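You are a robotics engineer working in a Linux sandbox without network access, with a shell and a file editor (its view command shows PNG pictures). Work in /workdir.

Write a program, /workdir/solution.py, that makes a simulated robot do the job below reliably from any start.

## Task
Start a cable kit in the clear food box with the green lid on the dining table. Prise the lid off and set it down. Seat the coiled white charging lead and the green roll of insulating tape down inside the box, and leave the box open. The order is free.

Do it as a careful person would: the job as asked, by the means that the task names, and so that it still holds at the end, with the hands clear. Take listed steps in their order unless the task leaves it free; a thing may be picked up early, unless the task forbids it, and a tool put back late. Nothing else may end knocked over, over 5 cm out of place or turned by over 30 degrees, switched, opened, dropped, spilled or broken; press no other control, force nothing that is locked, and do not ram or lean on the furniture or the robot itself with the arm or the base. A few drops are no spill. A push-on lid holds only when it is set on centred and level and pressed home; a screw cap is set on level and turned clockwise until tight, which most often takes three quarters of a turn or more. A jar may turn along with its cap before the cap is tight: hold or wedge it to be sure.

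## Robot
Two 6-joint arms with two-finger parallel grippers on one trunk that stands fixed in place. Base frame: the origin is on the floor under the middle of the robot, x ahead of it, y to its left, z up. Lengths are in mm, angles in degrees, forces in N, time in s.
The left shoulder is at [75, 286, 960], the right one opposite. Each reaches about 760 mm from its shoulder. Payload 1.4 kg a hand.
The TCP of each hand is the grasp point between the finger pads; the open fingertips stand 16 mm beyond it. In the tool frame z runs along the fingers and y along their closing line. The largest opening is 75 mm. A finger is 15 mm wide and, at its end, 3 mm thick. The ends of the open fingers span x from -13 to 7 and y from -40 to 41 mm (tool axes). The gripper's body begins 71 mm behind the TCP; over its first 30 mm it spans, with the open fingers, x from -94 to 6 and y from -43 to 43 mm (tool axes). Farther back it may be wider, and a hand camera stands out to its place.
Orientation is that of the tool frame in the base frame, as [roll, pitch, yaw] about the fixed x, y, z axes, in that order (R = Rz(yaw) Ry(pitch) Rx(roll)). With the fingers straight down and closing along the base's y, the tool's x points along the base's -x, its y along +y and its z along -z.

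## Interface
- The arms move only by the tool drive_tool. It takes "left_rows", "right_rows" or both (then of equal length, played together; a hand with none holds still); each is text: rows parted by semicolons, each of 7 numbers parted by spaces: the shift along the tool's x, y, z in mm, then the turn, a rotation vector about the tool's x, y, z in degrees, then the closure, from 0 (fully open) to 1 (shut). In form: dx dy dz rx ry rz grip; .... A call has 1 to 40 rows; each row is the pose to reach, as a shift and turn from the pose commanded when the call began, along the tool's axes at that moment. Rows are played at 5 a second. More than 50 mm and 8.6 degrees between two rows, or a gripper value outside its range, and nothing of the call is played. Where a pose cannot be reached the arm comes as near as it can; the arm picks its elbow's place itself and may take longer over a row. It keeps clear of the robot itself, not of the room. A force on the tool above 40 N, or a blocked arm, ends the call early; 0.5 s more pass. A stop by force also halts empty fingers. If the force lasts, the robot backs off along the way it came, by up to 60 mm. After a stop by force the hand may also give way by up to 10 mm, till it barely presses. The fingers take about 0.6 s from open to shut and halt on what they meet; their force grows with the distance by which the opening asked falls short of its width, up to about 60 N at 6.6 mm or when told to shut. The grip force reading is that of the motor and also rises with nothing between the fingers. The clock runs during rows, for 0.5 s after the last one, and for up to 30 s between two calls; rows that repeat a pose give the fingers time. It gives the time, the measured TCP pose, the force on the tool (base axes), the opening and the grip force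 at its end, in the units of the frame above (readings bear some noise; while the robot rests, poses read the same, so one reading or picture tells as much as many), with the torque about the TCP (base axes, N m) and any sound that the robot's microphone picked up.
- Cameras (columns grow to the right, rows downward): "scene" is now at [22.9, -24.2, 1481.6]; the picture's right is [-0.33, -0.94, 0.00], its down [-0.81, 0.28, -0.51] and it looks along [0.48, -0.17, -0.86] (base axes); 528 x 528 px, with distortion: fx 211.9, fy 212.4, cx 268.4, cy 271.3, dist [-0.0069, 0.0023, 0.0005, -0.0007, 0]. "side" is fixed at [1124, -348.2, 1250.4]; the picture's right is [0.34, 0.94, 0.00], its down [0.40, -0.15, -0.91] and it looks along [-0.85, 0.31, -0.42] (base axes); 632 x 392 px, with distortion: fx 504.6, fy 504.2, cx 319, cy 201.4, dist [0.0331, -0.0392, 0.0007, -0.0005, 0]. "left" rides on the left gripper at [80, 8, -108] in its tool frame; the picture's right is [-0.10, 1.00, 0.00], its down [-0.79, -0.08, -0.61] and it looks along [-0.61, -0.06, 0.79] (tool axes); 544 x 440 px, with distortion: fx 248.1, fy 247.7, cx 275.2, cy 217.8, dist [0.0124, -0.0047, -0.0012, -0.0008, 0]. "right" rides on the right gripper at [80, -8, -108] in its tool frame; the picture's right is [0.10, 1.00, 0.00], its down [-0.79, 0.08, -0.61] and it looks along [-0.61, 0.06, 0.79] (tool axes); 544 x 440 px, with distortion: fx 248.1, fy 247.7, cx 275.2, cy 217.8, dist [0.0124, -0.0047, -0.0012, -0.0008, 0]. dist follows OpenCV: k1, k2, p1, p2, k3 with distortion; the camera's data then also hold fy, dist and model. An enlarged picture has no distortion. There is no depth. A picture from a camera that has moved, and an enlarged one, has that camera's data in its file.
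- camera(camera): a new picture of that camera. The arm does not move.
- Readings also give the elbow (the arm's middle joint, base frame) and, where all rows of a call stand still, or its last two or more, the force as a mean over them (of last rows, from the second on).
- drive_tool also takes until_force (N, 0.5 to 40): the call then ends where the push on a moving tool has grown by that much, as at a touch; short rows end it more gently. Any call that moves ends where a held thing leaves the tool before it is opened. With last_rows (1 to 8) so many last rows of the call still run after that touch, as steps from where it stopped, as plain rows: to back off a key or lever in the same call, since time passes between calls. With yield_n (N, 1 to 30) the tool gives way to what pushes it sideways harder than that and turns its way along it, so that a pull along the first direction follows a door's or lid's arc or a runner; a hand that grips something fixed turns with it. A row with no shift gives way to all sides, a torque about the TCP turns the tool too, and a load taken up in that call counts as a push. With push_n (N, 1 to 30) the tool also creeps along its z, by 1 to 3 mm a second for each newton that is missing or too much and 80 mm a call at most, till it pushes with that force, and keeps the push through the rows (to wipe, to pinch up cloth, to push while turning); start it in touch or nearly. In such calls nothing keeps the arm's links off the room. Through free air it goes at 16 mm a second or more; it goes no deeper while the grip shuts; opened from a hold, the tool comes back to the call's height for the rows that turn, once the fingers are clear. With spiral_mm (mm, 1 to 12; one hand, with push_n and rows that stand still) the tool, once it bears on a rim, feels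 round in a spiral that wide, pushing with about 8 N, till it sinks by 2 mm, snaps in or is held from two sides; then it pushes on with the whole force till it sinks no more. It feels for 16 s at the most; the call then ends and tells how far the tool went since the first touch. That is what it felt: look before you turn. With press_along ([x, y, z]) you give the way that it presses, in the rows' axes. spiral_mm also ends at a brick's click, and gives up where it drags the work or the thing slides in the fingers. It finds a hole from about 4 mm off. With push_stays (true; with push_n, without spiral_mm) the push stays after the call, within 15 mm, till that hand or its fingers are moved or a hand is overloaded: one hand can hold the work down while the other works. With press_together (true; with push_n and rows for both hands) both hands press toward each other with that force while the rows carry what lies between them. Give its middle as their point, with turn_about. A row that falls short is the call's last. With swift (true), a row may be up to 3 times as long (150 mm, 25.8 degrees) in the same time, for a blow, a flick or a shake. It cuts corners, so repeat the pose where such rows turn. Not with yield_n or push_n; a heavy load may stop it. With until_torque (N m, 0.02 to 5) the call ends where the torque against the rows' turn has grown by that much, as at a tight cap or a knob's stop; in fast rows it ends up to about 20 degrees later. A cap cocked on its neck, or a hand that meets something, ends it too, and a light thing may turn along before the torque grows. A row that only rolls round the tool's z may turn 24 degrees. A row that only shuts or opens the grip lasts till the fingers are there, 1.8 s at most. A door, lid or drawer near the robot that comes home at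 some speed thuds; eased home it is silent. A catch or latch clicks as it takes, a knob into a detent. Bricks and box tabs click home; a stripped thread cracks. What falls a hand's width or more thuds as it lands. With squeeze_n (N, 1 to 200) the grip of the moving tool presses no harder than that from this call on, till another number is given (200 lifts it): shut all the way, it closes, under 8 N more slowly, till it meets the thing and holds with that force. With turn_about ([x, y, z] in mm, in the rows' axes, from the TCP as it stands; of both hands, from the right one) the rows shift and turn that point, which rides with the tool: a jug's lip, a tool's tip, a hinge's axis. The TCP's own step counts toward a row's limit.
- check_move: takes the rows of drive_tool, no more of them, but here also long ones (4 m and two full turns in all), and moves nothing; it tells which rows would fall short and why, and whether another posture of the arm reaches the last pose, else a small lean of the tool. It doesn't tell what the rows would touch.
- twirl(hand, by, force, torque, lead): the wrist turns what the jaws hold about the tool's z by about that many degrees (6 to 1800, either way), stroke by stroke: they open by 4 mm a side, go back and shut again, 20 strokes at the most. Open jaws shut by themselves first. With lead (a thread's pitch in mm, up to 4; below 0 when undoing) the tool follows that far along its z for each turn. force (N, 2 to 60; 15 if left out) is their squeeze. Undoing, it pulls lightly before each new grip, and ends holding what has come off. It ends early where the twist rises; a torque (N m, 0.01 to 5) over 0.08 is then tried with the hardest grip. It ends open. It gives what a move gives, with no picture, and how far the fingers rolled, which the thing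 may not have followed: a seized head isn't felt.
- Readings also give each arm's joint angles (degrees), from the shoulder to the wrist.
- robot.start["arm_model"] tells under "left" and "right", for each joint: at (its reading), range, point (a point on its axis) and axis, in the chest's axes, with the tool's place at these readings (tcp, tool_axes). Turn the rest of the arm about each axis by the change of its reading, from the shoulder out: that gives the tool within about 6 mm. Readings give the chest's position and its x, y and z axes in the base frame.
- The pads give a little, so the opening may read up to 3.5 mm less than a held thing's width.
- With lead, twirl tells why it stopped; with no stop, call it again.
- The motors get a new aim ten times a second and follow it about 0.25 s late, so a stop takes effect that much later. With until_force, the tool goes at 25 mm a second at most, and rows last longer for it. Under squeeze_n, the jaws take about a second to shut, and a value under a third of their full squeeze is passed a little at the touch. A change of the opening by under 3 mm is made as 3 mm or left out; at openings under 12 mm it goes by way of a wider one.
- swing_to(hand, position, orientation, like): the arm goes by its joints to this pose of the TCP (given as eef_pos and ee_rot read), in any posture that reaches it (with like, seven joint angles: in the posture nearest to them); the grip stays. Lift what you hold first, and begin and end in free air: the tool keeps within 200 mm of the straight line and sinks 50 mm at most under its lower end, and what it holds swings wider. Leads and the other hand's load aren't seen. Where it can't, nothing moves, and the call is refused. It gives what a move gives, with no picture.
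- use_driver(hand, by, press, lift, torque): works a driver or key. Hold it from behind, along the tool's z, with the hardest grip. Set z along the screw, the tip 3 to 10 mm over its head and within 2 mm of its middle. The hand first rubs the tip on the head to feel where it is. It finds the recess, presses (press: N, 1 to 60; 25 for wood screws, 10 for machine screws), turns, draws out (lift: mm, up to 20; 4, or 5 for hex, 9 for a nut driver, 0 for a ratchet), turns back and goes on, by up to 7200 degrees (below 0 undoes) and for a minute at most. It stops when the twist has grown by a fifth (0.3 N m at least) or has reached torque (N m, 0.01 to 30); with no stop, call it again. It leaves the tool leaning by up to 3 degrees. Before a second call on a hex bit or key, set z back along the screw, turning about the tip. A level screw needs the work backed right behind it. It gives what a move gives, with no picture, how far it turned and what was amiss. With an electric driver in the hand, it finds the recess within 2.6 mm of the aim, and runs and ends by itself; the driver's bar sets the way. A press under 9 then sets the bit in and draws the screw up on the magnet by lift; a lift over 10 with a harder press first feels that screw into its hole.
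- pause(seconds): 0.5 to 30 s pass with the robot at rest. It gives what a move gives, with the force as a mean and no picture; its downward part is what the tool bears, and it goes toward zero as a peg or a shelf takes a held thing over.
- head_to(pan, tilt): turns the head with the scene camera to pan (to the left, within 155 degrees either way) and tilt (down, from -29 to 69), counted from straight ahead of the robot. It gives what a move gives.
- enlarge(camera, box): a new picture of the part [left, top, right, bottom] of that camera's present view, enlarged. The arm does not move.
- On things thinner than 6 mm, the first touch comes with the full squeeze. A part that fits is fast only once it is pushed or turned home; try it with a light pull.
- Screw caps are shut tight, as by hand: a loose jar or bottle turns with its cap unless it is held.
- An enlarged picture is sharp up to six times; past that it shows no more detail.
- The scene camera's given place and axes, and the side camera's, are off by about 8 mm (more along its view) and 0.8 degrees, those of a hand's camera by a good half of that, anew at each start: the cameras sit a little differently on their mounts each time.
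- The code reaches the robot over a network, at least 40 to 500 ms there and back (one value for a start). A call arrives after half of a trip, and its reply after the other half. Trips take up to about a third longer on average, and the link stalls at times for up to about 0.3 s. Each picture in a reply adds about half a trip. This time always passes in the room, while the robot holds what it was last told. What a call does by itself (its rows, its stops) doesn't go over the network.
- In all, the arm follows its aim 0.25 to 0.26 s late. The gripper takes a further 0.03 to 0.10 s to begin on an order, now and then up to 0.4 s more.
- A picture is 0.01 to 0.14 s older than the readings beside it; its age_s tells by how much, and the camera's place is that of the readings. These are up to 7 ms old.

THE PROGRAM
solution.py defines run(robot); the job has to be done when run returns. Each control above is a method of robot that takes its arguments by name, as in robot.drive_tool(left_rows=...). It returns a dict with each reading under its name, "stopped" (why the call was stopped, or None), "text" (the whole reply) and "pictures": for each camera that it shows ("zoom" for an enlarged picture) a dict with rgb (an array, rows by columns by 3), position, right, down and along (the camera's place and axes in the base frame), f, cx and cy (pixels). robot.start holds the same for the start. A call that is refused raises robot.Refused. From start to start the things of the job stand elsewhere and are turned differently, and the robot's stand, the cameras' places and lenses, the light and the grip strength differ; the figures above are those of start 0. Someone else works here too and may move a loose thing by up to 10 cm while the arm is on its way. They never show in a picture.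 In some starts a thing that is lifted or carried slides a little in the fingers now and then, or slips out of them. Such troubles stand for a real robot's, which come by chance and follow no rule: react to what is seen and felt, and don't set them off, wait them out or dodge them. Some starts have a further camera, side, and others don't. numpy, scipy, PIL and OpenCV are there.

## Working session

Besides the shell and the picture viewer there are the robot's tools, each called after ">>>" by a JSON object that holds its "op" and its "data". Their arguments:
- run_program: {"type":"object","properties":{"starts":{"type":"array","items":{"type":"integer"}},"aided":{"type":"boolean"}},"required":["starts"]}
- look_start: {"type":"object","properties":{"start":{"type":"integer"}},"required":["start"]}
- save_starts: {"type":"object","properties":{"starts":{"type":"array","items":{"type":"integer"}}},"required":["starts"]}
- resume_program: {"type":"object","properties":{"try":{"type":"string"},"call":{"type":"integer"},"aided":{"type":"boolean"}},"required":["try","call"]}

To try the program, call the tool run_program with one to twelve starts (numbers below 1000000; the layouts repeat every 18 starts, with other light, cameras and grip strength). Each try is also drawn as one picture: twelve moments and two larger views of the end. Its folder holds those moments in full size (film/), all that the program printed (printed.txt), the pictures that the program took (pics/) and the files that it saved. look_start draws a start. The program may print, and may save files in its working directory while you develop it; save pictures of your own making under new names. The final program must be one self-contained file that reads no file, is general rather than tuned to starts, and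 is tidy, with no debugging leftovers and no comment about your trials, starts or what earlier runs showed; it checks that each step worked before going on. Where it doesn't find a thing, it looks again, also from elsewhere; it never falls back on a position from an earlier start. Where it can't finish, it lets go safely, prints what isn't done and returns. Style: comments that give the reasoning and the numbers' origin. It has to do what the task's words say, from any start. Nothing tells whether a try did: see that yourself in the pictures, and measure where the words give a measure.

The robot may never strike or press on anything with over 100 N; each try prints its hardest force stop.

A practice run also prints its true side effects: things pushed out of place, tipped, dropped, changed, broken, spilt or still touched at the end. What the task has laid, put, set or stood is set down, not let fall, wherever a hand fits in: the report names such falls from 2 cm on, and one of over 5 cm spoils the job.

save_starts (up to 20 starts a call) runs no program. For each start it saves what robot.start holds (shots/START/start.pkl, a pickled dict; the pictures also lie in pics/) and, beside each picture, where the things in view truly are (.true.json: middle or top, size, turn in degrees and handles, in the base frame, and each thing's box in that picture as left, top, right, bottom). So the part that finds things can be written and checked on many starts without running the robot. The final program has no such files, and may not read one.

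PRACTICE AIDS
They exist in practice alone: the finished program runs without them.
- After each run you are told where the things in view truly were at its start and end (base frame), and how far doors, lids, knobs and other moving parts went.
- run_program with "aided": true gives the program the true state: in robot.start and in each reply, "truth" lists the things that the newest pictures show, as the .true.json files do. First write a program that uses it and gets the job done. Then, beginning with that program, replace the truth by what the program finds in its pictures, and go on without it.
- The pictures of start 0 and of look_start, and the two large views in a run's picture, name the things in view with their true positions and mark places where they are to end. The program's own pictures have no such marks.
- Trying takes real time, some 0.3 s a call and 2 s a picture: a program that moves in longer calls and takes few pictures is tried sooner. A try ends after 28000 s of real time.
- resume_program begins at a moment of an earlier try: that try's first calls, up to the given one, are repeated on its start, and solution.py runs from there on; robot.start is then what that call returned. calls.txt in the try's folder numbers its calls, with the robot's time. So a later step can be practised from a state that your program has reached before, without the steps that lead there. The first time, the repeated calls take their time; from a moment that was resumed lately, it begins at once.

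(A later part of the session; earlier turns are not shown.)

```bash
cd /workdir/src; cat 40_calibration.py 45_room.py 48_scene.py
```

```text
# ---------------------------------------------------------------- calibration

# The corner of a fingertip that its camera sees as the finger's apex, with the hand wide open.
APEX = np.array([4.0, 39.0, 16.0])
FINGER_BOX = [170, 120, 380, 290]  # the part of a hand's picture that holds both tips
WORK_MIDDLE = np.array([550.0, 0.0, 0.0])  # the middle of what both arms reach on a table


def finger_apexes(wide, shut, expected):
    """The pixels of the fingertips, from what changes between a wide and a shut hand."""
    a, b = (np.log(cv2.GaussianBlur(view.rgb.astype(np.float32), (0, 0), 1) + 20) for view in (wide, shut))
    # The exposure changes too: it is read off the background above the tips, where not burnt out.
    background = np.maximum(a, b).max(2) < np.log(250)
    background[len(background) * 2 // 3:] = False
    exposure = np.median((a - b)[background], axis=0) if background.any() else 0
    changed = (np.linalg.norm(a - b - exposure, axis=2) > 0.45).astype(np.uint8)
    changed = cv2.morphologyEx(changed, cv2.MORPH_OPEN, np.ones((3, 3)))
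    zoom, apexes = wide.focal / FINE, []
    for u, v in expected:
        left, top = int(max(u - 28 * zoom, 0)), int(max(v - 30 * zoom, 0))
        parts = blobs(changed[top:int(v + 30 * zoom), left:int(u + 28 * zoom)], 30)
        if not parts:
            return None
        rows, columns = np.nonzero(parts[0])
        apexes.append([left + columns[rows < rows.min() + 2 * zoom].mean(), top + rows.min()])
    return np.array(apexes)


def calibrate_mounts(body, arms):
    """Finds where each hand's camera truly sits from how it sees its own fingertips.
    Gives the arms for which the tips did not show clearly."""
    body.grip({arm: WIDEST for arm in arms})
    wide = {arm: body.look(arm, FINGER_BOX) for arm in arms}
    body.grip({arm: 0 for arm in arms})
    unsure = []
    for arm in arms:
        shut = body.look(arm, FINGER_BOX)
        tips = placed(arm.pose, APEX * [[1, -1, 1], [1, 0, 1], [1, 1, 1]])
        arm.mount = np.zeros(3)
        found = finger_apexes(wide[arm], shut, shut.pixels(tips))
        if found is not None:
            fit = least_squares(lambda d: (shut.pixels(tips - arm.pose[1] @ d) - found).ravel(), np.zeros(3))
            # The stated error is about 5 mm, and a good fit misses by a pixel of the whole picture.
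            if length(fit.x) < 22 and abs(fit.fun).max() < 1.5 * shut.focal / FINE:
                arm.mount = fit.x
                continue
        unsure.append(arm)
    body.grip({arm: WIDEST for arm in arms})
    return unsure


def viewing(arm, point, heading, slope, distance, roll=0):
    """The pose that shows a point to a hand's camera from that direction and distance, in the open
    part of the picture: 17 degrees from the tool's z, between the picture's edge and the fingers."""
    sight = aim(heading, slope, roll)
    axes = sight @ turn([0, 17, 0])
    return point - distance * sight[:, 2] - axes @ [80, 8 * arm.sign, -108], axes


def stand_back(body, arms=None):
    """Takes hands up and out to the sides, where they hide none of the table from the head."""
    arms = arms or body.arms
    height = body.table + 230
    low = {arm: (np.r_[arm.pose[0][:2], height - 60], arm.pose[1]) for arm in arms
           if arm.pose[0][2] < height - 80}
    if low:
        body.go(low)
    body.go({arm: (np.array([340, 410 * arm.sign, height]), aim(-30 * arm.sign, 55)) for arm in arms}, 40)


def find_lid(body, whole, heights):
    """The level lid as the head sees it, its top at one of these heights: pose, rays and view."""
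    rough = lid_in_plan(whole, WORK_MIDDLE, 520, np.mean(heights))
    if rough is None:
        return None
    view = body.look_closely(whole, rough[0], 130)
    # The distance is free in the fit, as the camera's place is least sure along its view.
    fit = fit_green(view, LID, rough, [30, 30, 30, 0.5, 0.5, 10])
    if fit is None:
        return None
    camera, (middle, _), rays = view.pose[0], *fit
    height = min(heights, key=lambda height: abs(height - middle[2]))
    middle = camera + (middle - camera) * (height - camera[2]) / (middle - camera)[2]
    return lying(*middle, yaw_of(fit[0])), rays, view


def adjust(body, lid, sightings):
    """Finds the joints' offsets, the head camera's error and the lid's true place together, so that
    all sightings of the level lid agree. Gives the lid and the worst sighting's misfit."""
    def apply(x):
        body.left.offset, body.right.offset, body.head_error = x[:6], x[6:12], x[12:18]
        return lying(*(lid[0] + x[18:21]), yaw_of(lid) + x[21])

    def misfits(x):
        points = placed(apply(x), LID)
        return [outline_misfit(view.pose, points, rays[::3]) for view, rays in sightings]

    # The stated errors: some degrees at the wrists, 8 mm and 0.8 degrees for the head's camera.
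    spread = np.array([1.5, 1.5, 1.5, 3, 3, 3] * 2 + [8, 8, 20] + [0.8] * 3 + [25, 25, 4, 3])
    # The joints' play moves whole outlines by a pixel or two, so each counts as a few points only.
    weights = [(0.5 if view.arm else 4.0) * np.sqrt(30 / len(rays)) for view, rays in sightings]
    fit = least_squares(lambda x: np.concatenate([w * d for w, d in zip(weights, misfits(x))] + [x / spread]),
                        np.zeros(22), x_scale=spread, max_nfev=25)
    worst = max(np.sqrt(np.mean(d ** 2)) for d in misfits(fit.x))
    return apply(fit.x), worst


def calibrate(body):
    """Each hand looks at the shut lid from four sides. Gives the lid's pose."""
    stand_back(body)
    for _ in range(3):
        seen = find_lid(body, body.look(), [body.table + SHUT_HEIGHT])
        if seen is None:
            raise Trouble("the green lid is nowhere to be seen")
        lid, rays, view = seen
        sightings = [(view, rays)]
        for heading, slope, distance, roll in ((65, 28, 380, 0), (55, 25, 290, 50),
                                               (35, 45, 370, -15), (55, 42, 340, 20)):
            body.go({arm: viewing(arm, lid[0] + [0, 35 * arm.sign, 0], -heading * arm.sign, slope,
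                                  distance, -roll * arm.sign) for arm in body.arms}, 40)
            for arm in body.arms:
                view = body.look(arm)
                fit = fit_green(view, LID, lid, [15] * 3 + [5] * 3, arm.pose[0])
                if fit:
                    sightings.append((view, fit[1]))
        lid, worst = adjust(body, lid, sightings)
        stand_back(body)
        # Outlines that cannot be made to agree mean that the box was moved in between.
        if worst < 4 and all(sum(view.arm is arm for view, _ in sightings) >= 3 for arm in body.arms):
            body.table = lid[0][2] - SHUT_HEIGHT
            return lid
        body.left.offset = body.right.offset = body.head_error = np.zeros(6)
    raise Trouble("the hands' cameras do not agree on where the lid is")


# ---------------------------------------------------------------- room for the hands

def finger_points(gap):
    """Points on the fingers in tool axes. From a tip of 14 by 3 mm, a finger grows wider toward -x
    and thicker; the sizes are from pictures of the hands."""
    points = []
    for z in np.arange(16, -63, -6.0):
        edge = np.interp(-z, [-16, 15, 40, 48], [-7, -34, -62, -90])
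        thick = np.interp(-z, [-16, 14, 64], [3, 7, 22])
        points += [(x, y * side, z) for x in np.linspace(edge, 7, 6)
                   for y in (gap / 2, gap / 2 + thick) for side in (1, -1)]
    return np.array(points)


def palm_points(arm):
    """Points on the rest of a hand in tool axes: the fingers' rail, the wrist and the camera."""
    rail = list(itertools.product(np.linspace(-94, 6, 8), np.linspace(-43, 43, 7), (-71, -86, -101)))
    wrist = [ring(33, 33, z, count=12) + [-44, 0, 0] for z in (-115, -140, -170, -200)]
    camera = np.array(list(itertools.product((-14, 0, 14), repeat=3))) + [80, 8 * arm.sign, -118]
    return np.concatenate([rail, *wrist, camera])


def hand_points(arm, gap):
    return np.r_[finger_points(gap), palm_points(arm)]


def room_for(points, things):
    """How near points come to any of the things, which are given as {kind: pose}."""
    return min([kind.room(pose, points) for kind, pose in things.items()], default=np.inf)


def room_inside(box, points):
    """How near each set of points comes to the wall of the open box, on their way straight down."""
    local = within(box, points)
    out, depth = BOX.outside(local), -local[..., 2]
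    # The wall is 2 mm thick and leans inward by 6 mm on its way down.
    return np.maximum(np.where(out > -1, out, -out - 2 - 0.09 * depth), -depth).min(-1)


# ---------------------------------------------------------------- what lies where

FLOOR = 4.0  # the box's floor over the table
ITEMS = COIL, TAPE  # in the order of packing: the wide grip on the lead needs the box empty


class Scene:
    """The poses of box, lid and items, as the head last saw them."""

    def __init__(self, body, lid):
        self.body = body
        self.poses = {LID_KIND: lid}
        self.covered, self.sealed = True, True
        # Colour does not tell the table from the wooden floor, so nothing is put nearer to the
        # robot than the box has shown the table to reach.
        self.nearest = placed(lid, LID)[:, 0].min() - 20
        self.whole = None

    def survey(self):
        stand_back(self.body)
        self.whole = self.body.look()
        self.see_lid()
        if not self.covered:
            self.poses[BOX] = self.search(BOX)
        for kind in ITEMS:
            self.poses[kind] = self.search(kind)

    def see_lid(self):
        table = self.body.table
        seen = find_lid(self.body, self.whole, (table + SHUT_HEIGHT, table + LID_THICK))
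        if seen is None:
            raise Trouble("the green lid is nowhere to be seen")
        lid = self.poses[LID_KIND] = seen[0]
        self.covered = lid[0][2] > table + 40
        if self.covered:
            self.poses[BOX] = lying(*lid[0][:2], table + BOX.height, yaw_of(lid))

    def search(self, kind):
        """Looks where a thing last was, then at whatever is like it on the table, then from the sides."""
        body, top = self.body, self.body.table + kind.height

        def places():
            if kind in self.poses:
                yield self.poses[kind][0], 120
            for _, rough in spot(self.whole, kind, WORK_MIDDLE + top * UP, 480):
                yield rough[0], 30

        for place, reach in places():
            place = np.r_[place[:2], top]
            view = body.look_closely(self.whole, place, reach + 1.5 * kind.a)
            pose = locate(view, kind, place, reach)
            if pose is not None and kind in ITEMS and self.in_box(pose):
                pose = locate(view, kind, pose[0] + FLOOR * UP, 10) or pose
            if pose is not None:
                return pose
        middle = np.r_[self.poses[BOX][0][:2], top]
        for ahead, arm in itertools.product((40, -40), body.arms):
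            body.go({arm: viewing(arm, middle + [ahead, 90 * arm.sign, 0], -50 * arm.sign, 60, 340)}, 40)
            pose = locate(body.look(arm), kind, middle + [0, 90 * arm.sign, 0], 260)
            stand_back(body, [arm])
            if pose is not None:
                return pose
        raise Trouble(f"the {kind.name} is nowhere to be seen")

    def in_box(self, pose):
        return not self.covered and BOX.outside(within(self.poses[BOX], pose[0])) < -15

    def holds(self, kind):
        return kind in self.poses and self.in_box(self.poses[kind])

    def others(self, *kinds):
        return {kind: pose for kind, pose in self.poses.items() if kind not in kinds}

    def confirm_box(self):
        """Looks past the arms at the open box, just before a hand goes into it."""
        box = self.poses[BOX]
        view = self.body.look_closely(self.whole, box[0] - 35 * UP, 170)
        seen, share = fit_edges(view, BOX, box, [4, 4, 0.5, 0.3, 0.3, 4])
        if share < 0.4 or length(seen[0] - box[0]) > 5:
            raise Trouble("the box is not where it was seen")

    def bare(self, points):
        """Whether the table shows its wood under all these points. Sunlit wood is burnt out."""
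        points = points * [1, 1, 0] + self.body.table * UP
        if points[:, 0].min() < self.nearest or not self.whole.shows(points).all():
            return False
        columns, rows = self.whole.pixels(points).astype(int).T
        r, g, b = self.whole.rgb[rows, columns].astype(float).T
        wood = (r > 0.6 * np.median(r)) & (g > 0.5 * r) & (g < 1.03 * r) & ((b < 0.85 * r) | (r > 235))
        for kind, pose in self.poses.items():  # known things are kept clear of by their poses
            outline = cv2.convexHull(self.whole.pixels(placed(pose, kind.shape)).astype(np.float32))
            wood[~wood] = [cv2.pointPolygonTest(outline, (float(u), float(v)), True) > -2
                           for u, v in zip(columns[~wood], rows[~wood])]
        return wood.mean() > 0.97
```

```bash
cd /workdir/src; cat 50_prise.py 55_lid.py
```

```text
# ---------------------------------------------------------------- prising the lid

# The box is too light to stay down when its lid is lifted, and too wide for a hand. So one hand,
# the spreader, sets its lower fingertip on the wall and its upper one under the lid's skirt, and
# opens. The other hand backs the lid from the far side, which gives the lower tip its friction.
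# They work near a corner: there the clamp strains the seal too, and the skirt lifts more easily.
SKIRT = 5.0  # how far the lid stands out over the wall
SPREAD_GAP = 10.0  # the opening at which the spreader comes in
TIP_CORNER = np.array([7.0, 0.0, 16.0])  # the fingertips' corner on the camera's side
# The spreader's heading into the wall and its pitch. The lower tip grips only while the fingers
# meet the wall at about 45 degrees; the flatter slant has the hand's rail just clear of the table.
SLANTS = (51, 19), (56, 25)
LEAD = 7.5  # the lower tip is nearer by this angle, a little over the wall's taper, so it alone bears
PLACE = -0.46  # the upper tip's place in half lengths of the side: there the corner's bend begins
BACKING_POINT = np.array([-20.0, 0.0, 1.0])  # on the fingers' slanted edges
BACKING_PITCH = 42.0  # sets these edges upright
# The clamp's force and the spreader's opening, step by step. An arm blocks from about 28 N on.
PRISING = [(4, 10), (8, 10)] + [(force, gap) for force in (12, 15, 19, 24) for gap in (10, 10, 17, 24)]


def facing(lid):
    """The lid's frame, turned by quarters till its x points ahead, and its half sizes along x and y."""
    quarters = round(yaw_of(lid) / 90)
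    return (lid[0], lid[1] @ turn(UP * -90 * quarters)), *((LID_B, LID_A) if quarters % 2 else (LID_A, LID_B))


def edge_frame(lid, sign, place):
    """The frame on the left (+1) or right edge of the lid's top, with its x along the edge."""
    frame, a, b = facing(lid)
    y, y_before = b * (1 - abs(np.array([place, place - 0.1])) ** SQUARENESS) ** (1 / SQUARENESS)
    return chain(frame, lying(place * a, sign * y, 0, heading_of([0.1 * a, sign * (y - y_before)])))


def spreader_axes(sign, heading, pitch):
    """Tool axes at the left (+1) or right wall, rolled so that the lower tip leads."""
    z = aim(-heading * sign, pitch)[:, 2]
    inward = np.array([0, -sign, 0.0])
    across = inward - z * (z @ inward)
    along_wall = unit(np.cross(z, across))
    along_wall *= -np.sign(along_wall[2])
    lean = np.arcsin(np.sin(np.radians(LEAD)) / length(across))
    down = along_wall * np.cos(lean) + unit(across) * np.sin(lean)
    return np.c_[np.cross(down * sign, z), down * sign, z]


def spreader_pose(arm, lid, slant, out=0, up=0):
    """The pose that has the upper fingertip at the wall, 2 mm under the skirt."""
    axes = spreader_axes(arm.sign, *slant)
    tip = np.array([0, arm.sign * (out - SKIRT), up - LID_THICK - 2])
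    return chain(edge_frame(lid, arm.sign, PLACE),
                 (tip - axes @ (TIP_CORNER - [0, arm.sign * (SPREAD_GAP / 2 + 3), 0]), axes))


def backer_pose(arm, lid, out=0, up=0):
    """The pose that has both open fingers on the lid's edge, the outer one facing the spreader."""
    frame, a, b = facing(lid)
    axes = aim(-90 * arm.sign, BACKING_PITCH)
    edge = np.array([33 - 0.6 * a, arm.sign * (b + out), up - 3])
    return chain(frame, (edge - axes @ BACKING_POINT, axes))


def lid_from_hand(body, arm, lid):
    """The lid's pose as one hand sees it nearby, which takes out what calibration leaves over."""
    fit = fit_green(body.look(arm), LID, lid, [4] * 3 + [1.5] * 3, arm.pose[0])
    if fit is None or length(fit[0][0] - lid[0]) > 20:
        raise Trouble("the lid is not where it was seen")
    return fit[0]


def spreading_ways(body, lid):
    """The hands, places and slants that are in reach, each with the points that the hand sweeps."""
    ways = {}
    for arm, slant in itertools.product(body.arms, SLANTS):
        poses = [spreader_pose(arm, lid, slant, out) for out in (0, 12, 25)]
        backer = body.other(arm)
        if arm.reaches(poses[0]) and backer.reaches(backer_pose(backer, lid)):
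            ways[arm, slant] = np.concatenate([placed(pose, hand_points(arm, 26)) for pose in poses])
    return ways


def prise(body, lid, spreader, slant):
    """One go at the lid. True if the seal was heard to pop."""
    backer = body.other(spreader)
    seen = lid

    def stand(out, up=0):
        return {spreader: spreader_pose(spreader, seen, slant, out, up),
                backer: backer_pose(backer, lid, out, up)}

    spreader.gap_command, backer.gap_command = SPREAD_GAP, 66
    body.go(stand(50, 70), 40)
    for out, up in ((25, 25), (12, 0)):
        seen = lid_from_hand(body, spreader, seen)
        body.go(stand(out, up), 15, exact=True)
    seen = lid_from_hand(body, spreader, seen)
    body.go(stand(2), 5, exact=True)
    touch, trim = stand(-1), {spreader: 0, backer: 0}
    inward = facing(lid)[0][1][:, 1] * -spreader.sign
    lower_tip = TIP_CORNER + [0, spreader.sign * (SPREAD_GAP / 2 + 3), 0]

    def clamp(push):
        # The spreader pushes square to the wall, which leans by 6 degrees. The backer bears higher
        # up, and leans down a little to keep the box from tipping.
        body.ease({spreader: spreader.pressing(touch[spreader], (inward + UP / 10) * push, lower_tip) + trim[spreader],
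                   backer: backer.pressing(touch[backer], -(inward + UP / 5) * push, BACKING_POINT) + trim[backer]})

    body.sounds = ""
    try:
        for force, gap in PRISING:
            spreader.gap_command = gap
            clamp(force)
            if "pop" in body.sounds:
                break
            if gap == SPREAD_GAP:  # all but the give along the push is made up for
                for arm, (p, R) in touch.items():
                    trim[arm] = trim[arm] + arm.angles((p + inward * ((arm.pose[0] - p) @ inward), R)) - arm.q
    finally:
        if "pop" in body.sounds:  # lets the lid down on the rim again
            spreader.gap_command = SPREAD_GAP
        body.ease({arm: arm.angles(pose) for arm, pose in stand(0, 2).items()}, rows=8)
        body.go(stand(20, 4), 6)
        body.go(stand(45, 50), 20)
    return "pop" in body.sounds


# ---------------------------------------------------------------- moving the lid

# The loose lid is pinched where it stands out over the wall, with the hand nearly level.
PINCH_GAP = 26.0
PINCH_PITCH = 5.0
LAYING_PITCH = 15.0  # keeps the hand's rail off the table while the lid's far edge is on it


def pinch_pose(arm, lid, heading, out=0, up=0):
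    """The pose with the lid's edge between the fingers. The lower tip goes 2 mm beyond the wall:
    the box yields, and so the finger is surely as far under the skirt as it can be."""
    frame, _, half = facing(lid)
    axes = aim(-heading * arm.sign, PINCH_PITCH, -90 * arm.sign)
    tip = np.array([-half * np.cos(np.radians(heading)), arm.sign * (half - SKIRT - 2 + out), up - LID_THICK / 2])
    return chain(frame, (tip - axes @ [0, 0, 16], axes))


def laying_pose(arm, held, place, heading, table):
    """The pose that has the held lid's middle over a place and its far edge on the table."""
    axes = aim(heading, LAYING_PITCH, -90 * arm.sign)
    lid = chain((np.zeros(3), axes), held)
    return np.r_[place[:2] - lid[0][:2], table - placed(lid, LID)[:, 2].min()], axes


def laying_place(scene, arm, held):
    """The nearest bare place for the lid and the heading for the hand, with a cost; or None."""
    body, box, things = scene.body, scene.poses[BOX], scene.others(BOX, LID_KIND)
    places = []
    for ahead, aside, heading in itertools.product(range(-20, 241, 20), range(0, 381, 20), (80, 60, 40)):
        place = box[0] + [ahead, aside * arm.sign, 0]
        places.append((np.hypot(ahead, aside) + (80 - heading), place, -heading * arm.sign))
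    hand = hand_points(arm, 36)
    for cost, place, heading in sorted(places, key=lambda place: place[0]):
        pose = laying_pose(arm, held, place, heading, body.table)
        outline = placed(chain(pose, held), LID[::3]) * [1, 1, 0] + UP * body.table
        flat = lying(*place[:2], 0, yaw_of(chain(pose, held)))
        if any(LID_KIND.outside(within(flat, thing[0])) < 0 for thing in things.values()):
            continue
        back = pose[0] - 30 * level(heading) - 16 * UP, pose[1]
        if (room_for(outline, {BOX: box}) > 25 and room_for(outline, things) > 35
                and room_for(np.r_[placed(pose, hand), placed(back, hand)], {BOX: box, **things}) > 12
                and scene.bare(placed(flat, np.r_[LID[:72:2] * 1.3, LID[:72:4] * 0.7]))
                and arm.reaches(pose) and arm.reaches(back)):
            return cost, place, heading
    return None


def held_lid(body, arm, expected):
    """The lid's pose in the hand, as its camera sees it."""
    fit = fit_green(body.look(arm), LID, chain(arm.pose, expected), [4] * 3 + [6] * 3, arm.pose[0])
    if fit is None or arm.gap < 3:
        raise Trouble("the lid is not in the hand")
    return within(arm.pose, fit[0][0]), arm.pose[1].T @ fit[0][1]


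def take_lid_off(scene):
    body, lid, box, things = scene.body, scene.poses[LID_KIND], scene.poses[BOX], scene.others(BOX, LID_KIND)
    plans = []
    for arm in body.arms:
        heading = next((h for h in (90, 86, 82, 78, 74) if all(
            arm.reaches(pinch_pose(arm, lid, h, out, up)) for out, up in ((0, 0), (30, 0), (0, 30)))), None)
        if heading:
            pose = pinch_pose(arm, lid, heading)
            flat = pose[0], aim(-heading * arm.sign, 0, -90 * arm.sign)  # the lid lines up with the pads
            held = within(flat, lid[0]), flat[1].T @ lid[1]
            spot = laying_place(scene, arm, held)
            room = room_for(placed(pinch_pose(arm, lid, heading, 15), hand_points(arm, PINCH_GAP)), things)
            if spot:
                plans.append((spot[0] + 10 * (90 - heading) - 10 * min(room, 15), arm, heading, held, spot))
    if not plans:
        raise Trouble("there is no room for the lid")
    _, arm, heading, held, (_, place, laying_heading) = min(plans, key=lambda plan: plan[0])
    print('pinch', arm.side, heading, place, laying_heading, held[0], turn_of(held[1]))
    stand_back(body, [body.other(arm)])
    arm.gap_command = PINCH_GAP
    body.go({arm: pinch_pose(arm, lid, heading, 50, 60)})
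    for out, up in ((30, 25), (14, 0)):
        lid = lid_from_hand(body, arm, lid)
        body.go({arm: pinch_pose(arm, lid, heading, out, up)}, 15, exact=True)
    lid = lid_from_hand(body, arm, lid)
    body.go({arm: pinch_pose(arm, lid, heading)}, 4, exact=True)
    body.grip({arm: 0})
    body.go({arm: pinch_pose(arm, lid, heading, 2, 40)}, 5)
    held = held_lid(body, arm, held)
    print('held', held[0], turn_of(held[1]), arm.gap)
    pose = laying_pose(arm, held, place, laying_heading, body.table)
    high = aim(laying_heading, PINCH_PITCH, -90 * arm.sign)
    body.go({arm: (np.r_[pose[0][:2], arm.pose[0][2]], high)}, 15)
    body.go({arm: (pose[0] + 15 * UP, pose[1])}, 12, exact=True)
    held = held_lid(body, arm, held)
    print('held', held[0], turn_of(held[1]), arm.gap)
    pose = laying_pose(arm, held, place, laying_heading, body.table - 1)
    body.go({arm: pose}, 4, exact=True)
    # The near edge sinks with the lower finger, till that is just over the table.
    for gap in (18, 27, 36):
        arm.gap_command = gap
        spare = placed(pose, hand_points(arm, 36))[:, 2].min() - body.table - 4
        body.go({arm: (pose[0] - UP * spare * (gap - 9) / 27, pose[1])}, 3)
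    body.shift(arm, -25 * level(laying_heading), speed=6)
    stand_back(body, [arm])
```

```bash
cd /workdir/src; cat 60_items.py 70_run.py 90_debug.py x20.py x21.py
```

```text
# ---------------------------------------------------------------- moving the items

# The lead is gripped from outside across its narrow side. The tape is gripped by its wall, with one
# finger in the hole: that keeps the hand slim enough for the corner that the lead leaves free.
OPENING = {COIL: WIDEST, TAPE: 34.0}
HELD_WIDTH = {COIL: 66.0, TAPE: 15.0}
ASIDE = {COIL: 0.0, TAPE: 22.0}  # from the middle between the fingers to the item's middle
HEADINGS = range(-105, 106, 15)
PITCHES = 68, 60, 76, 52, 44, 36  # the steeper, the more room in the box; the flatter, the more reach
CARRYING = BOX.height + 20  # how far an item is lifted
CLEAR = 7.0  # what calibration and friction leave over is about 4 mm


def grip_pose(kind, place, heading, pitch, aside, up=0):
    """The pose at an item with its top at a place, which has the fingertips 5 mm over the ground."""
    axes = aim(heading, pitch)
    return place + up * UP - axes @ [-4.5, aside, 25 - kind.height], axes


def awkwardness(arm, place, heading):
    """How far a heading lies from the arm's own, in degrees."""
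    return abs(heading - heading_of(place - arm.points[0]))


def hand_fits(scene, arm, kind, pose, gap):
    """Whether a hand reaches a pose at an item and can come straight down to it."""
    points, box = placed(pose, hand_points(arm, gap)), scene.poses[BOX]
    if scene.in_box(pose):
        room = min(room_inside(box, points), room_for(points, scene.others(kind, BOX)))
    else:
        room = room_for(points, scene.others(kind))
    return room > CLEAR and arm.reaches(pose) and arm.reaches((pose[0] + 30 * UP, pose[1]))


def picking_heading(scene, arm, kind, pose, pitch, aside, toward):
    """The heading at which an item can be gripped and then turned to another heading, or None."""
    if kind is COIL:
        headings = [wrapped(yaw_of(pose) + half) + slant for half in (0, 180) for slant in (0, 12, -12)]
    else:
        headings = sorted(HEADINGS, key=lambda h: awkwardness(arm, pose[0], h) + abs(h - toward))
    return next((h for h in headings if abs(h) < 115 and abs(h - toward) < 160 and hand_fits(
        scene, arm, kind, grip_pose(kind, pose[0], h, pitch, aside), OPENING[kind])), None)


def seats(scene, kind, others):
    """The ways to set an item on the box's floor beside the others, the roomiest first: room, arm,
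    the item's place, and the grip's heading, pitch and offset."""
    box = scene.poses[BOX]
    grid = placed(box, [(x, y, kind.height + FLOOR - BOX.height)
                        for x in range(-48, 49, 3) for y in range(-27, 28, 3)])

    def rooms(places, points):
        points = places[:, None] + points[points[:, 2] + places[0, 2] < box[0][2] + 15]
        return np.min([room_inside(box, points)] + [
            np.maximum(other.outside(within(pose, points)), points[..., 2] - pose[0][2]).min(1)
            for other, pose in others.items()], 0)

    ways = []
    for heading in HEADINGS:
        own = rooms(grid, placed(lying(0, 0, 0, heading), kind.shape[::3]))
        best = np.argsort(-own)[:60]
        for arm, pitch, aside in itertools.product(scene.body.arms, PITCHES, {ASIDE[kind], -ASIDE[kind]}):
            hand = placed(grip_pose(kind, 0, heading, pitch, aside), hand_points(arm, HELD_WIDTH[kind] + 8))
            room = np.minimum(own[best], rooms(grid[best], hand))
            if room.max() > 2:
                ways.append((room.max(), arm, grid[best][room.argmax()], heading, pitch, aside))
    ways.sort(key=lambda way: awkwardness(*way[1:4]) / 60 - min(way[0], 12))
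    return [way for way in ways if way[1].reaches(grip_pose(kind, *way[2:]))]


def packing_way(scene, kind, pose, ways):
    """The first of the seats that the item can be picked up for, with the heading and pitch of that.
    Pitches 8 degrees apart still do: the item's high edge then settles by a centimetre."""
    tried = set()
    for way in ways:
        room, arm, _, heading, pitch, aside = way
        if room < min(ways[0][0], CLEAR) - 1:
            continue
        for picking_pitch in (pitch, pitch - 8):
            if (arm, picking_pitch, aside, heading > 0) not in tried:
                tried.add((arm, picking_pitch, aside, heading > 0))
                picking = picking_heading(scene, arm, kind, pose, picking_pitch, aside, heading)
                if picking is not None:
                    return way, picking, picking_pitch
    return None


def close_in(scene, arm, kind, heading, pitch, aside):
    """Brings a hand to a centimetre over an item, by its own camera. Gives the item's pose."""
    body, pose = scene.body, scene.poses[kind]
    body.go({arm: grip_pose(kind, pose[0], heading, pitch, aside, CARRYING + 25)}, 40)
    for up in (70, kind.height + 8, kind.height + 5):
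        body.go({arm: grip_pose(kind, pose[0], heading, pitch, aside, up)}, 20, exact=up < 70)
        seen = locate(body.look(arm), kind, pose[0], 20, [yaw_of(pose)])
        if seen is None or length(seen[0] - pose[0]) > 18:
            raise Trouble(f"the {kind.name} is not where it was seen")
        pose = seen
    return pose


def check_hold(arm, kind):
    if abs(arm.gap - HELD_WIDTH[kind]) > 7:
        raise Trouble(f"the {kind.name} is not in the hand")


def held_item(body, arm, kind, expected):
    """An item's pose in the hand, in which it may have slid. Where its outline does not stand out
    from what is behind it, the pose last seen is kept."""
    check_hold(arm, kind)
    pose, share = fit_edges(body.look(arm), kind, chain(arm.pose, expected), [5, 5, 5, 4, 4, 6])
    return (within(arm.pose, pose[0]), arm.pose[1].T @ pose[1]) if share > 0.55 else expected


def setting_pose(kind, held, axes, place, ground):
    """The pose with these axes that has a held item over a place and touching the ground."""
    item = chain((np.zeros(3), axes), held)
    points = placed(item, kind.shape)
    return np.r_[place[:2] - points[:, :2].mean(0), ground - points[:, 2].min()], axes


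def let_go(body, arm, kind):
    """Opens just enough and draws the hand straight up."""
    body.grip({arm: min(HELD_WIDTH[kind] + 10, WIDEST)})
    body.creep(arm, (arm.pose[0] + 30 * UP, arm.pose[1]), 8)
    body.shift(arm, (body.table + CARRYING + 35 - arm.pose[0][2]) * UP, speed=15)


def pack(scene, kind, way, picking, picking_pitch):
    """Picks an item up and sets it on the box's floor."""
    body = scene.body
    _, arm, place, heading, pitch, aside = way
    arm.gap_command = OPENING[kind]
    pose = close_in(scene, arm, kind, picking, picking_pitch, aside)
    over, grip = (grip_pose(kind, pose[0], picking, picking_pitch, aside, up) for up in (kind.height + 3, 0))
    body.creep(arm, over)
    if body.creep(arm, grip) > 7:
        raise Trouble(f"a finger came down on the {kind.name}")
    held = within(arm.pose, pose[0]), arm.pose[1].T @ pose[1]
    body.grip({arm: 0}, 40)
    try:
        check_hold(arm, kind)
        body.go({arm: (grip[0] + 25 * UP, grip[1])}, 8)
        held = held_item(body, arm, kind, held)
        body.go({arm: (grip[0] + CARRYING * UP, grip[1])}, 15)
        check_hold(arm, kind)
        axes = aim(heading, pitch)
        body.go({arm: setting_pose(kind, held, axes, place, body.table + CARRYING)}, 20)
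        held = held_item(body, arm, kind, held)
        scene.confirm_box()
        for height in (BOX.height + 5, 35):
            body.go({arm: setting_pose(kind, held, axes, place, body.table + height)}, 8, exact=True)
            check_hold(arm, kind)
        if body.creep(arm, setting_pose(kind, held, axes, place, body.table + FLOOR - 1), 4) > 10:
            raise Trouble(f"the {kind.name} does not go down to the box's floor")
    except Trouble:
        if abs(arm.gap - HELD_WIDTH[kind]) <= 7:  # back to where it lay, which is known to be free
            body.shift(arm, (grip[0][2] + CARRYING - arm.pose[0][2]) * UP, speed=12)
            body.go({arm: (grip[0] + CARRYING * UP, grip[1])}, 20)
            body.go({arm: (grip[0] + 15 * UP, grip[1])}, 12, exact=True)
            body.creep(arm, setting_pose(kind, held, grip[1], pose[0], body.table - 1), 4)
        raise
    finally:
        let_go(body, arm, kind)
    scene.poses[kind] = lying(*place, heading)


def sliding_way(scene, kind, goal):
    """The arm, heading and pitch with which shut fingers can draw an item to a place, or None."""
    start = scene.poses[kind][0]
    ways = itertools.product(scene.body.arms, HEADINGS, PITCHES)
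    for arm, heading, pitch in sorted(ways, key=lambda way: awkwardness(way[0], start, way[1]) + abs(
            way[2] - 64) + length(start - way[0].points[0]) / 4):
        if all(hand_fits(scene, arm, kind, grip_pose(kind, place, heading, pitch, 0), 0)
               for place in np.linspace(start, goal, 4)):
            return arm, heading, pitch
    return None


def slide(scene, kind, goal, arm, heading, pitch):
    """Sets shut fingers into the middle of an item, where they catch or bear on it, and draws it."""
    body, start = scene.body, scene.poses[kind][0]
    arm.gap_command = 0
    if scene.holds(kind):
        body.go({arm: grip_pose(kind, start, heading, pitch, 0, CARRYING + 10)}, 40)
        scene.confirm_box()
        body.go({arm: grip_pose(kind, start, heading, pitch, 0, kind.height + 5)}, 12, exact=True)
    else:
        start = close_in(scene, arm, kind, heading, pitch, 0)[0]
    body.creep(arm, grip_pose(kind, start, heading, pitch, 0, kind.height - 13))
    body.creep(arm, (arm.pose[0] + (goal - start) * [1, 1, 0], arm.pose[1]), 8)
    body.go({arm: (arm.pose[0] + 25 * UP, arm.pose[1])}, 8)
    body.shift(arm, 80 * UP, speed=20)
    scene.poses[kind] = goal, scene.poses[kind][1]


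def move_aside(scene, kind, suits):
    """Slides an item over the table to the nearest pose that suits."""
    start, axes = scene.poses[kind]
    others, outline = scene.others(kind), kind.shape[::4] @ axes.T
    least = min(room_for(start + outline, others) - 1, 12)
    for shift in sorted(itertools.product(range(-240, 241, 20), repeat=2), key=length):
        # It is drawn 15 mm farther than it has to, as it lags behind the fingers.
        if length(shift) < 1:
            continue
        enough, goal = (start + np.r_[shift, 0] * (1 + more / length(shift)) for more in (0, 15))
        if (room_for(goal + outline, others) > 20
                and all(room_for(place + outline, others) > least for place in np.linspace(start, goal, 12))
                and scene.bare(goal + outline * 1.3) and suits((enough, axes)) and suits((goal, axes))):
            way = sliding_way(scene, kind, goal)
            if way:
                return slide(scene, kind, goal, *way)
    raise Trouble(f"there is no room to move the {kind.name}")


def make_room_inside(scene, kind, other):
    """Slides the item that is in the box to the end that leaves the best seat for the next one."""
    box, (start, axes) = scene.poses[BOX], scene.poses[other]
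    grid = placed(box, [(x, y, within(box, start)[2]) for x in range(-50, 51, 2) for y in range(-28, 29, 2)])
    grid = grid[room_inside(box, grid[:, None] + other.shape[::3] @ axes.T) > 1]
    plans = []
    for corner in placed(box, [(x, y, 0) for x in (-46, 46) for y in (-22, 22)]):
        goal = grid[other.outside((corner - grid) @ axes).argmax()]
        way, ways = sliding_way(scene, other, goal), seats(scene, kind, {other: (goal, axes)})
        if way and ways:
            plans.append((min(ways[0][0], 12) - length(goal - start) / 30, goal, way))
    if not plans:
        raise Trouble(f"there is no room in the box for the {kind.name}")
    _, goal, way = max(plans, key=lambda plan: plan[0])
    slide(scene, other, goal, *way)


def work_on_item(scene, kind, tries):
    """The next step toward having an item in the box."""
    inside = {other: scene.poses[other] for other in ITEMS if scene.holds(other)}
    ways = seats(scene, kind, inside)
    # What sliding does not gain in two goes is done without.
    if inside and (not ways or (ways[0][0] < CLEAR and tries["room"] < 2)):
        tries["room"] += 1
        return make_room_inside(scene, kind, *inside)
    if not ways:
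        raise Trouble(f"no hand reaches into the box with the {kind.name}")
    plan = packing_way(scene, kind, scene.poses[kind], ways)
    if plan:
        return pack(scene, kind, *plan)
    return move_aside(scene, kind, lambda pose: packing_way(scene, kind, pose, ways))


# ---------------------------------------------------------------- the job

MOST_STEPS = 12  # five steps do it if all goes well


def work_on_seal(scene, tries):
    """Prises the lid, or first slides away what lies in the spreader's way."""
    body, lid = scene.body, scene.poses[LID_KIND]
    items = scene.others(BOX, LID_KIND)
    ways = spreading_ways(body, lid)
    if not ways:
        raise Trouble("the box is out of reach")
    # A way that has failed gives place to the next, and the flatter slant is the surer one.
    way = min(ways, key=lambda way: 3 * tries[way] + SLANTS.index(way[1]) + 2 * (room_for(ways[way], items) < 10))
    for kind, pose in items.items():
        if kind.room(pose, ways[way]) < 10:
            return move_aside(scene, kind, lambda pose: kind.room(pose, ways[way]) > 15)
    tries[way] += 1
    if not prise(body, lid, *way):
        raise Trouble("the lid's seal has not given")
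    scene.sealed = False


def left_to_do(scene):
    jobs = ["take the lid off"] if scene is None or scene.covered else []
    return jobs + [f"seat the {kind.name}" for kind in ITEMS if scene is None or not scene.holds(kind)]


def run(robot):
    body, scene, tries = Body(robot), None, collections.Counter()
    for _ in range(MOST_STEPS):
        try:
            if scene is None:
                calibrate_mounts(body, body.arms)
                scene = Scene(body, calibrate(body))
            # Every step begins with a new look, which is also the check of the step before it.
            scene.survey()
            if not left_to_do(scene):
                print("The lid is off, and the lead and the tape lie in the open box.")
                return
            if not scene.covered:
                work_on_item(scene, next(kind for kind in ITEMS if not scene.holds(kind)), tries)
            elif scene.sealed:
                work_on_seal(scene, tries)
            else:
                take_lid_off(scene)
        except (Trouble, robot.Refused) as trouble:
            print(f"Looking again: {trouble}.")
    print("Not done:", ", ".join(left_to_do(scene)))
# ---- debug layer
import pickle,sys,time
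np.set_printoptions(precision=1,suppress=True,linewidth=170)
class Dbg: last=None; truth=None; n=0; verbose=True; log=[]; body=None; snaps={}
def thing(n):
    t=[t for t in Dbg.truth if t['name']==n and 'centre' in t and t['centre'][0]<790]
    return t[0] if t else Dbg.known.get(n)
Dbg.known={}; Dbg.said={}
def tr():
    if not Dbg.truth: return ''
    o=[]
    for n,k in (('food box','box'),('lid','lid'),('coiled charging lead','coil'),('insulating tape','tape')):
        t=thing(n)
        if t:
            s=f"{k} {[int(round(v)) for v in t['centre']]} y{t['yaw']:.0f} t{t['tilt']}"
            if Dbg.said.get(k)!=s: o.append(s)
            Dbg.said[k]=s; Dbg.known[n]=t
    return ' | '.join(o)
_call=Body.call
def call(self,name,**a):
    r=_call(self,name,**a); Dbg.n+=1; Dbg.body=self; Dbg.last=r if 'left_eef_pos' in r else Dbg.last
    if r.get('truth'): Dbg.truth=r['truth']
    t=tr()
    if name=='drive_tool' and (Dbg.verbose or (t and Dbg.verbose is not None) or r.get('heard') or r['stopped']):
        s=' ; '.join(f"{arm.side[0]} {arm.pose[0]} F{np.array(r[arm.side+'_wrist_force']).round().astype(int)} g{arm.gap:.0f}" for arm in self.arms if arm.side+'_rows' in a)
        print(f'[{Dbg.n}]',s,r['stopped'] or '',r.get('heard') or '',t)
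    elif t and Dbg.verbose is not None: print(f'[{Dbg.n}]',name,t)
    if 'short' in r['text'] or 'reach' in r['text']: print('   TEXT',r['text'][:300])
    if Dbg.n-1 in Dbg.snaps or True:
        pass
    return r
Body.call=call
def state(b): return dict(table=b.table,head=b.head_error.copy(),arms=[(a.offset.copy(),a.mount.copy(),a.command.copy(),a.gap_command) for a in b.arms])
_play=Body.play
def play(self,*a,**k):
    r=_play(self,*a,**k); Dbg.snaps[Dbg.n]=state(self); return r
Body.play=play
_look=Body.look
def look(self,arm=None,box=None):
    v=_look(self,arm,box); v.n=Dbg.n; Dbg.snaps[Dbg.n]=state(self)
    Dbg.log.append(dict(n=Dbg.n,side=arm and arm.side,box=box,rgb=cv2.imencode('.png',v.rgb)[1],matrix=v.matrix,dist=v.distortion,pose=v.pose,hand=arm and arm.pose,gap=arm and arm.gap,
        truth={n:thing(n) for n in ('food box','lid','coiled charging lead','insulating tape')} if Dbg.truth else None,tag=sys._getframe(2 if sys._getframe(1).f_code.co_name=='look_closely' else 1).f_code.co_name,table=self.table))
    return v
Body.look=look
_fit=fit_green
def fit_green(view,shape,guess,spread,pivot=None):
    f=_fit(view,shape,guess,spread,pivot)
    if Dbg.verbose:
        if f: print('   fit',getattr(view,'n',''),view.arm and view.arm.side[0],len(f[1]),f[0][0],'d',f[0][0]-guess[0],'rot',turn_of(f[0][1]),*(('tool',within(f[0],view.arm.pose[0]),'y',(f[0][1].T@view.arm.pose[1][:,1]*100).round()) if view.arm else ()))
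        else: print('   fit',getattr(view,'n',''),'NONE')
    return f
_adjust=adjust
def adjust(body,lid,s):
    t=time.process_time(); r=_adjust(body,lid,s); print('adjust',len(s),r[0][0],round(yaw_of(r[0]),1),'worst %.2f'%r[1],body.left.offset,body.right.offset,body.head_error,body.left.mount,body.right.mount,'%.1fs'%(time.process_time()-t)); return r
def side(body,X,w=90):
    p=Dbg.start['pictures']['side']; d=np.array(X,float)-p['position']; z=d@p['along']; u,v=p['cx']+p['f']*(d@p['right'])/z,p['cy']+p['f']*(d@p['down'])/z
    h=w*392/632; u=np.clip(u,w,632-w); v=np.clip(v,h,392-h)
    body.call('enlarge',camera='side',box=[int(u-w),int(v-h),int(u+w),int(v+h)])
def begin(robot,resume=None):
    Dbg.truth=robot.start.get('truth'); Dbg.start=robot.start
    if resume:
        run,n=resume; st,snaps=pickle.load(open(f'/workdir/runs/{run}/state.pkl','rb')); Dbg.start=st
        class R: start={**st,**{k:v for k,v in robot.start.items() if k not in('arm_model','chest position','chest axes')}}
        body=Body(R); body.robot=robot; s=snaps[max(k for k in snaps if k<=n)]; Dbg.n=n; Dbg.snaps={k:v for k,v in snaps.items() if k<=n}
        body.table=s['table']; body.head_error=s['head']
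        for a,(o,m,c,g) in zip(body.arms,s['arms']): a.offset,a.mount,a.command,a.gap_command=o,m,c,g
    else: body=Body(robot)
    print(tr()); return body
def finish():
    st=dict(Dbg.start); st['pictures']={k:{a:b for a,b in p.items() if a!='rgb'} for k,p in st['pictures'].items()}
    pickle.dump((st,Dbg.snaps),open('state.pkl','wb')); pickle.dump(Dbg.log,open('views.pkl','wb'))
def true_pose(n,dz=0):
    t=thing(n); return lying(*(np.array(t['centre'],float)+[0,0,dz]),t['yaw']+90*('lead' in n))
def snap(body,arm):
    if 'side' in Dbg.start['pictures'] and Dbg.snaps_on: side(body,arm.pose[0]+arm.pose[1][:,2]*50,110)
Dbg.snap=staticmethod(snap); Dbg.snaps_on=True
def true_things():
    return {TAPE:true_pose('insulating tape',9.5),COIL:true_pose('coiled charging lead',11)}
def true_things_cal(body,shift):
    t=true_things(); return {TAPE:(t[TAPE][0]+shift,t[TAPE][1]),Kind('c',52,52,22):(t[COIL][0]+shift,t[COIL][1])}
def probe(body,S,lid):
    if not Dbg.probing: return
    f=(_fit(body.look(S),LID,lid,[8]*3+[4]*3,S.pose[0]) or (lid,))[0]; d=np.array([0,S.sign*(S.gap/2+3),0])
    u,l=within(f,placed(S.pose,TIP_CORNER-d)),within(f,placed(S.pose,TIP_CORNER+d)); z=f[1].T@S.pose[1]
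    print(f"   g{S.gap:.1f} G{Dbg.last[S.side+'_grasp_force']} up {u[0]:.0f},{abs(u[1]):.1f},{u[2]:.1f} low {l[0]:.1f},{abs(l[1]):.1f},{l[2]:.1f} lead {np.degrees(np.arcsin(-z[1,1])):.1f} nz {abs(z[1,2]):.2f} p {np.degrees(np.arcsin(-z[2,2])):.0f} z{S.pose[0][2]:.0f}",np.array(Dbg.last[S.side+'_wrist_force']).round().astype(int),np.array(Dbg.last[body.other(S).side+'_wrist_force']).round().astype(int),f"y{thing('food box')['yaw']:.0f},{thing('lid')['yaw']:.0f} t{thing('food box')['tilt']},{thing('lid')['tilt']}" if Dbg.truth else '',body.sounds)
Dbg.probe=staticmethod(probe); Dbg.probing=True
# full job with tracing
def traced(name,fmt=None):
    f=globals()[name]
    def g(*a,**k):
        t=time.process_time(); s=Dbg.n
        show=lambda x: x.side if isinstance(x,Arm) else x.name if isinstance(x,Kind) else '('+' '.join(map(show,x))+')' if isinstance(x,tuple) else str(x.round()) if isinstance(x,np.ndarray) and x.ndim==1 else f'{x:.0f}' if isinstance(x,(float,int,np.floating)) else ''
        print(f'>> [{s}]',name,*map(show,a)); r=f(*a,**k); print(f'<< [{Dbg.n}]',name,show(r),tr()); return r
    globals()[name]=g
for n in ('prise','take_lid_off','pack','slide'): traced(n)
_survey=Scene.survey
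def survey(self):
    Dbg.scene=self; _survey(self); Dbg.scenes[Dbg.n]=dict(poses={k.name:p for k,p in self.poses.items()},covered=self.covered,sealed=self.sealed,nearest=self.nearest)
    print(f'[{Dbg.n}] SEEN',' '.join(f'{k.name} {p[0].round().astype(int)} {wrapped(yaw_of(p),180):.0f}' for k,p in self.poses.items()))
Scene.survey=survey; Dbg.scenes={}
_fe=fit_edges
def fit_edges(view,kind,guess,spread,reach=10):
    p,s=_fe(view,kind,guess,spread,reach); Dbg.fits.append((view.n,kind.name,guess,p,s))
    if s<0.7: print(f'   fit {view.n} {kind.name} {s:.2f}',p[0]-guess[0])
    return p,s
Dbg.fits=[]
_run=run; _Body=Body; _cm=calibrate_mounts; _cal=calibrate; _Scene=Scene
RESUME=None
def run(robot):
    global Body,calibrate_mounts,calibrate,Scene
    body=begin(robot,RESUME); Dbg.verbose=None
    Body=lambda r: body
    if RESUME:
        scenes=pickle.load(open(f'/workdir/runs/{RESUME[0]}/scenes.pkl','rb'))[0]; Dbg.scenes={k:v for k,v in scenes.items() if k<=RESUME[1]}; st=scenes[min(k for k in scenes if k>=RESUME[1])]
        calibrate_mounts=lambda *a:None; calibrate=lambda b:st['poses']['lid']
        def Scene(b,l):
            s=_Scene(b,l); s.poses={k:st['poses'][k.name] for k in (LID_KIND,BOX,COIL,TAPE)}; s.covered,s.sealed,s.nearest=st['covered'],st['sealed'],st['nearest']; return s
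    try: _run(robot)
    finally: finish(); pickle.dump((Dbg.scenes,Dbg.fits),open('scenes.pkl','wb'))
# full job with tracing
def traced(name,fmt=None):
    f=globals()[name]
    def g(*a,**k):
        t=time.process_time(); s=Dbg.n
        show=lambda x: x.side if isinstance(x,Arm) else x.name if isinstance(x,Kind) else '('+' '.join(map(show,x))+')' if isinstance(x,tuple) else str(x.round()) if isinstance(x,np.ndarray) and x.ndim==1 else f'{x:.0f}' if isinstance(x,(float,int,np.floating)) else ''
        print(f'>> [{s}]',name,*map(show,a)); r=f(*a,**k); print(f'<< [{Dbg.n}]',name,show(r),tr()); return r
    globals()[name]=g
for n in ('prise','take_lid_off','pack','slide'): traced(n)
_survey=Scene.survey
def survey(self):
    Dbg.scene=self; _survey(self); Dbg.scenes[Dbg.n]=dict(poses={k.name:p for k,p in self.poses.items()},covered=self.covered,sealed=self.sealed,nearest=self.nearest)
    print(f'[{Dbg.n}] SEEN',' '.join(f'{k.name} {p[0].round().astype(int)} {wrapped(yaw_of(p),180):.0f}' for k,p in self.poses.items()))
Scene.survey=survey; Dbg.scenes={}
_fe=fit_edges
def fit_edges(view,kind,guess,spread,reach=10):
    p,s=_fe(view,kind,guess,spread,reach); Dbg.fits.append((view.n,kind.name,guess,p,s))
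    if s<0.7: print(f'   fit {view.n} {kind.name} {s:.2f}',p[0]-guess[0])
    return p,s
Dbg.fits=[]
_run=run; _Body=Body; _cm=calibrate_mounts; _cal=calibrate; _Scene=Scene
RESUME=('052_start0',156)
def run(robot):
    global Body,calibrate_mounts,calibrate,Scene
    body=begin(robot,RESUME); Dbg.verbose=True
    Body=lambda r: body
    if RESUME:
        scenes=pickle.load(open(f'/workdir/runs/{RESUME[0]}/scenes.pkl','rb'))[0]; Dbg.scenes={k:v for k,v in scenes.items() if k<=RESUME[1]}; st=scenes[min(k for k in scenes if k>=RESUME[1])]
        calibrate_mounts=lambda *a:None; calibrate=lambda b:st['poses']['lid']
        def Scene(b,l):
            s=_Scene(b,l); s.poses={k:st['poses'][k.name] for k in (LID_KIND,BOX,COIL,TAPE)}; s.covered,s.sealed,s.nearest=st['covered'],st['sealed'],st['nearest']; return s
    try: _run(robot)
    finally: finish(); pickle.dump((Dbg.scenes,Dbg.fits),open('scenes.pkl','wb'))
MOST_STEPS=2
_creep=Body.creep
def creep(self,arm,pose,speed=5):
    r=_creep(self,arm,pose,speed); print('creep to',pose[0],'miss',arm.pose[0]-pose[0],'turn',turn_of(pose[1].T@arm.pose[1])); side(self,arm.pose[0]-arm.pose[1][:,2]*30,80); self.look(arm); return r
Body.creep=creep
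```

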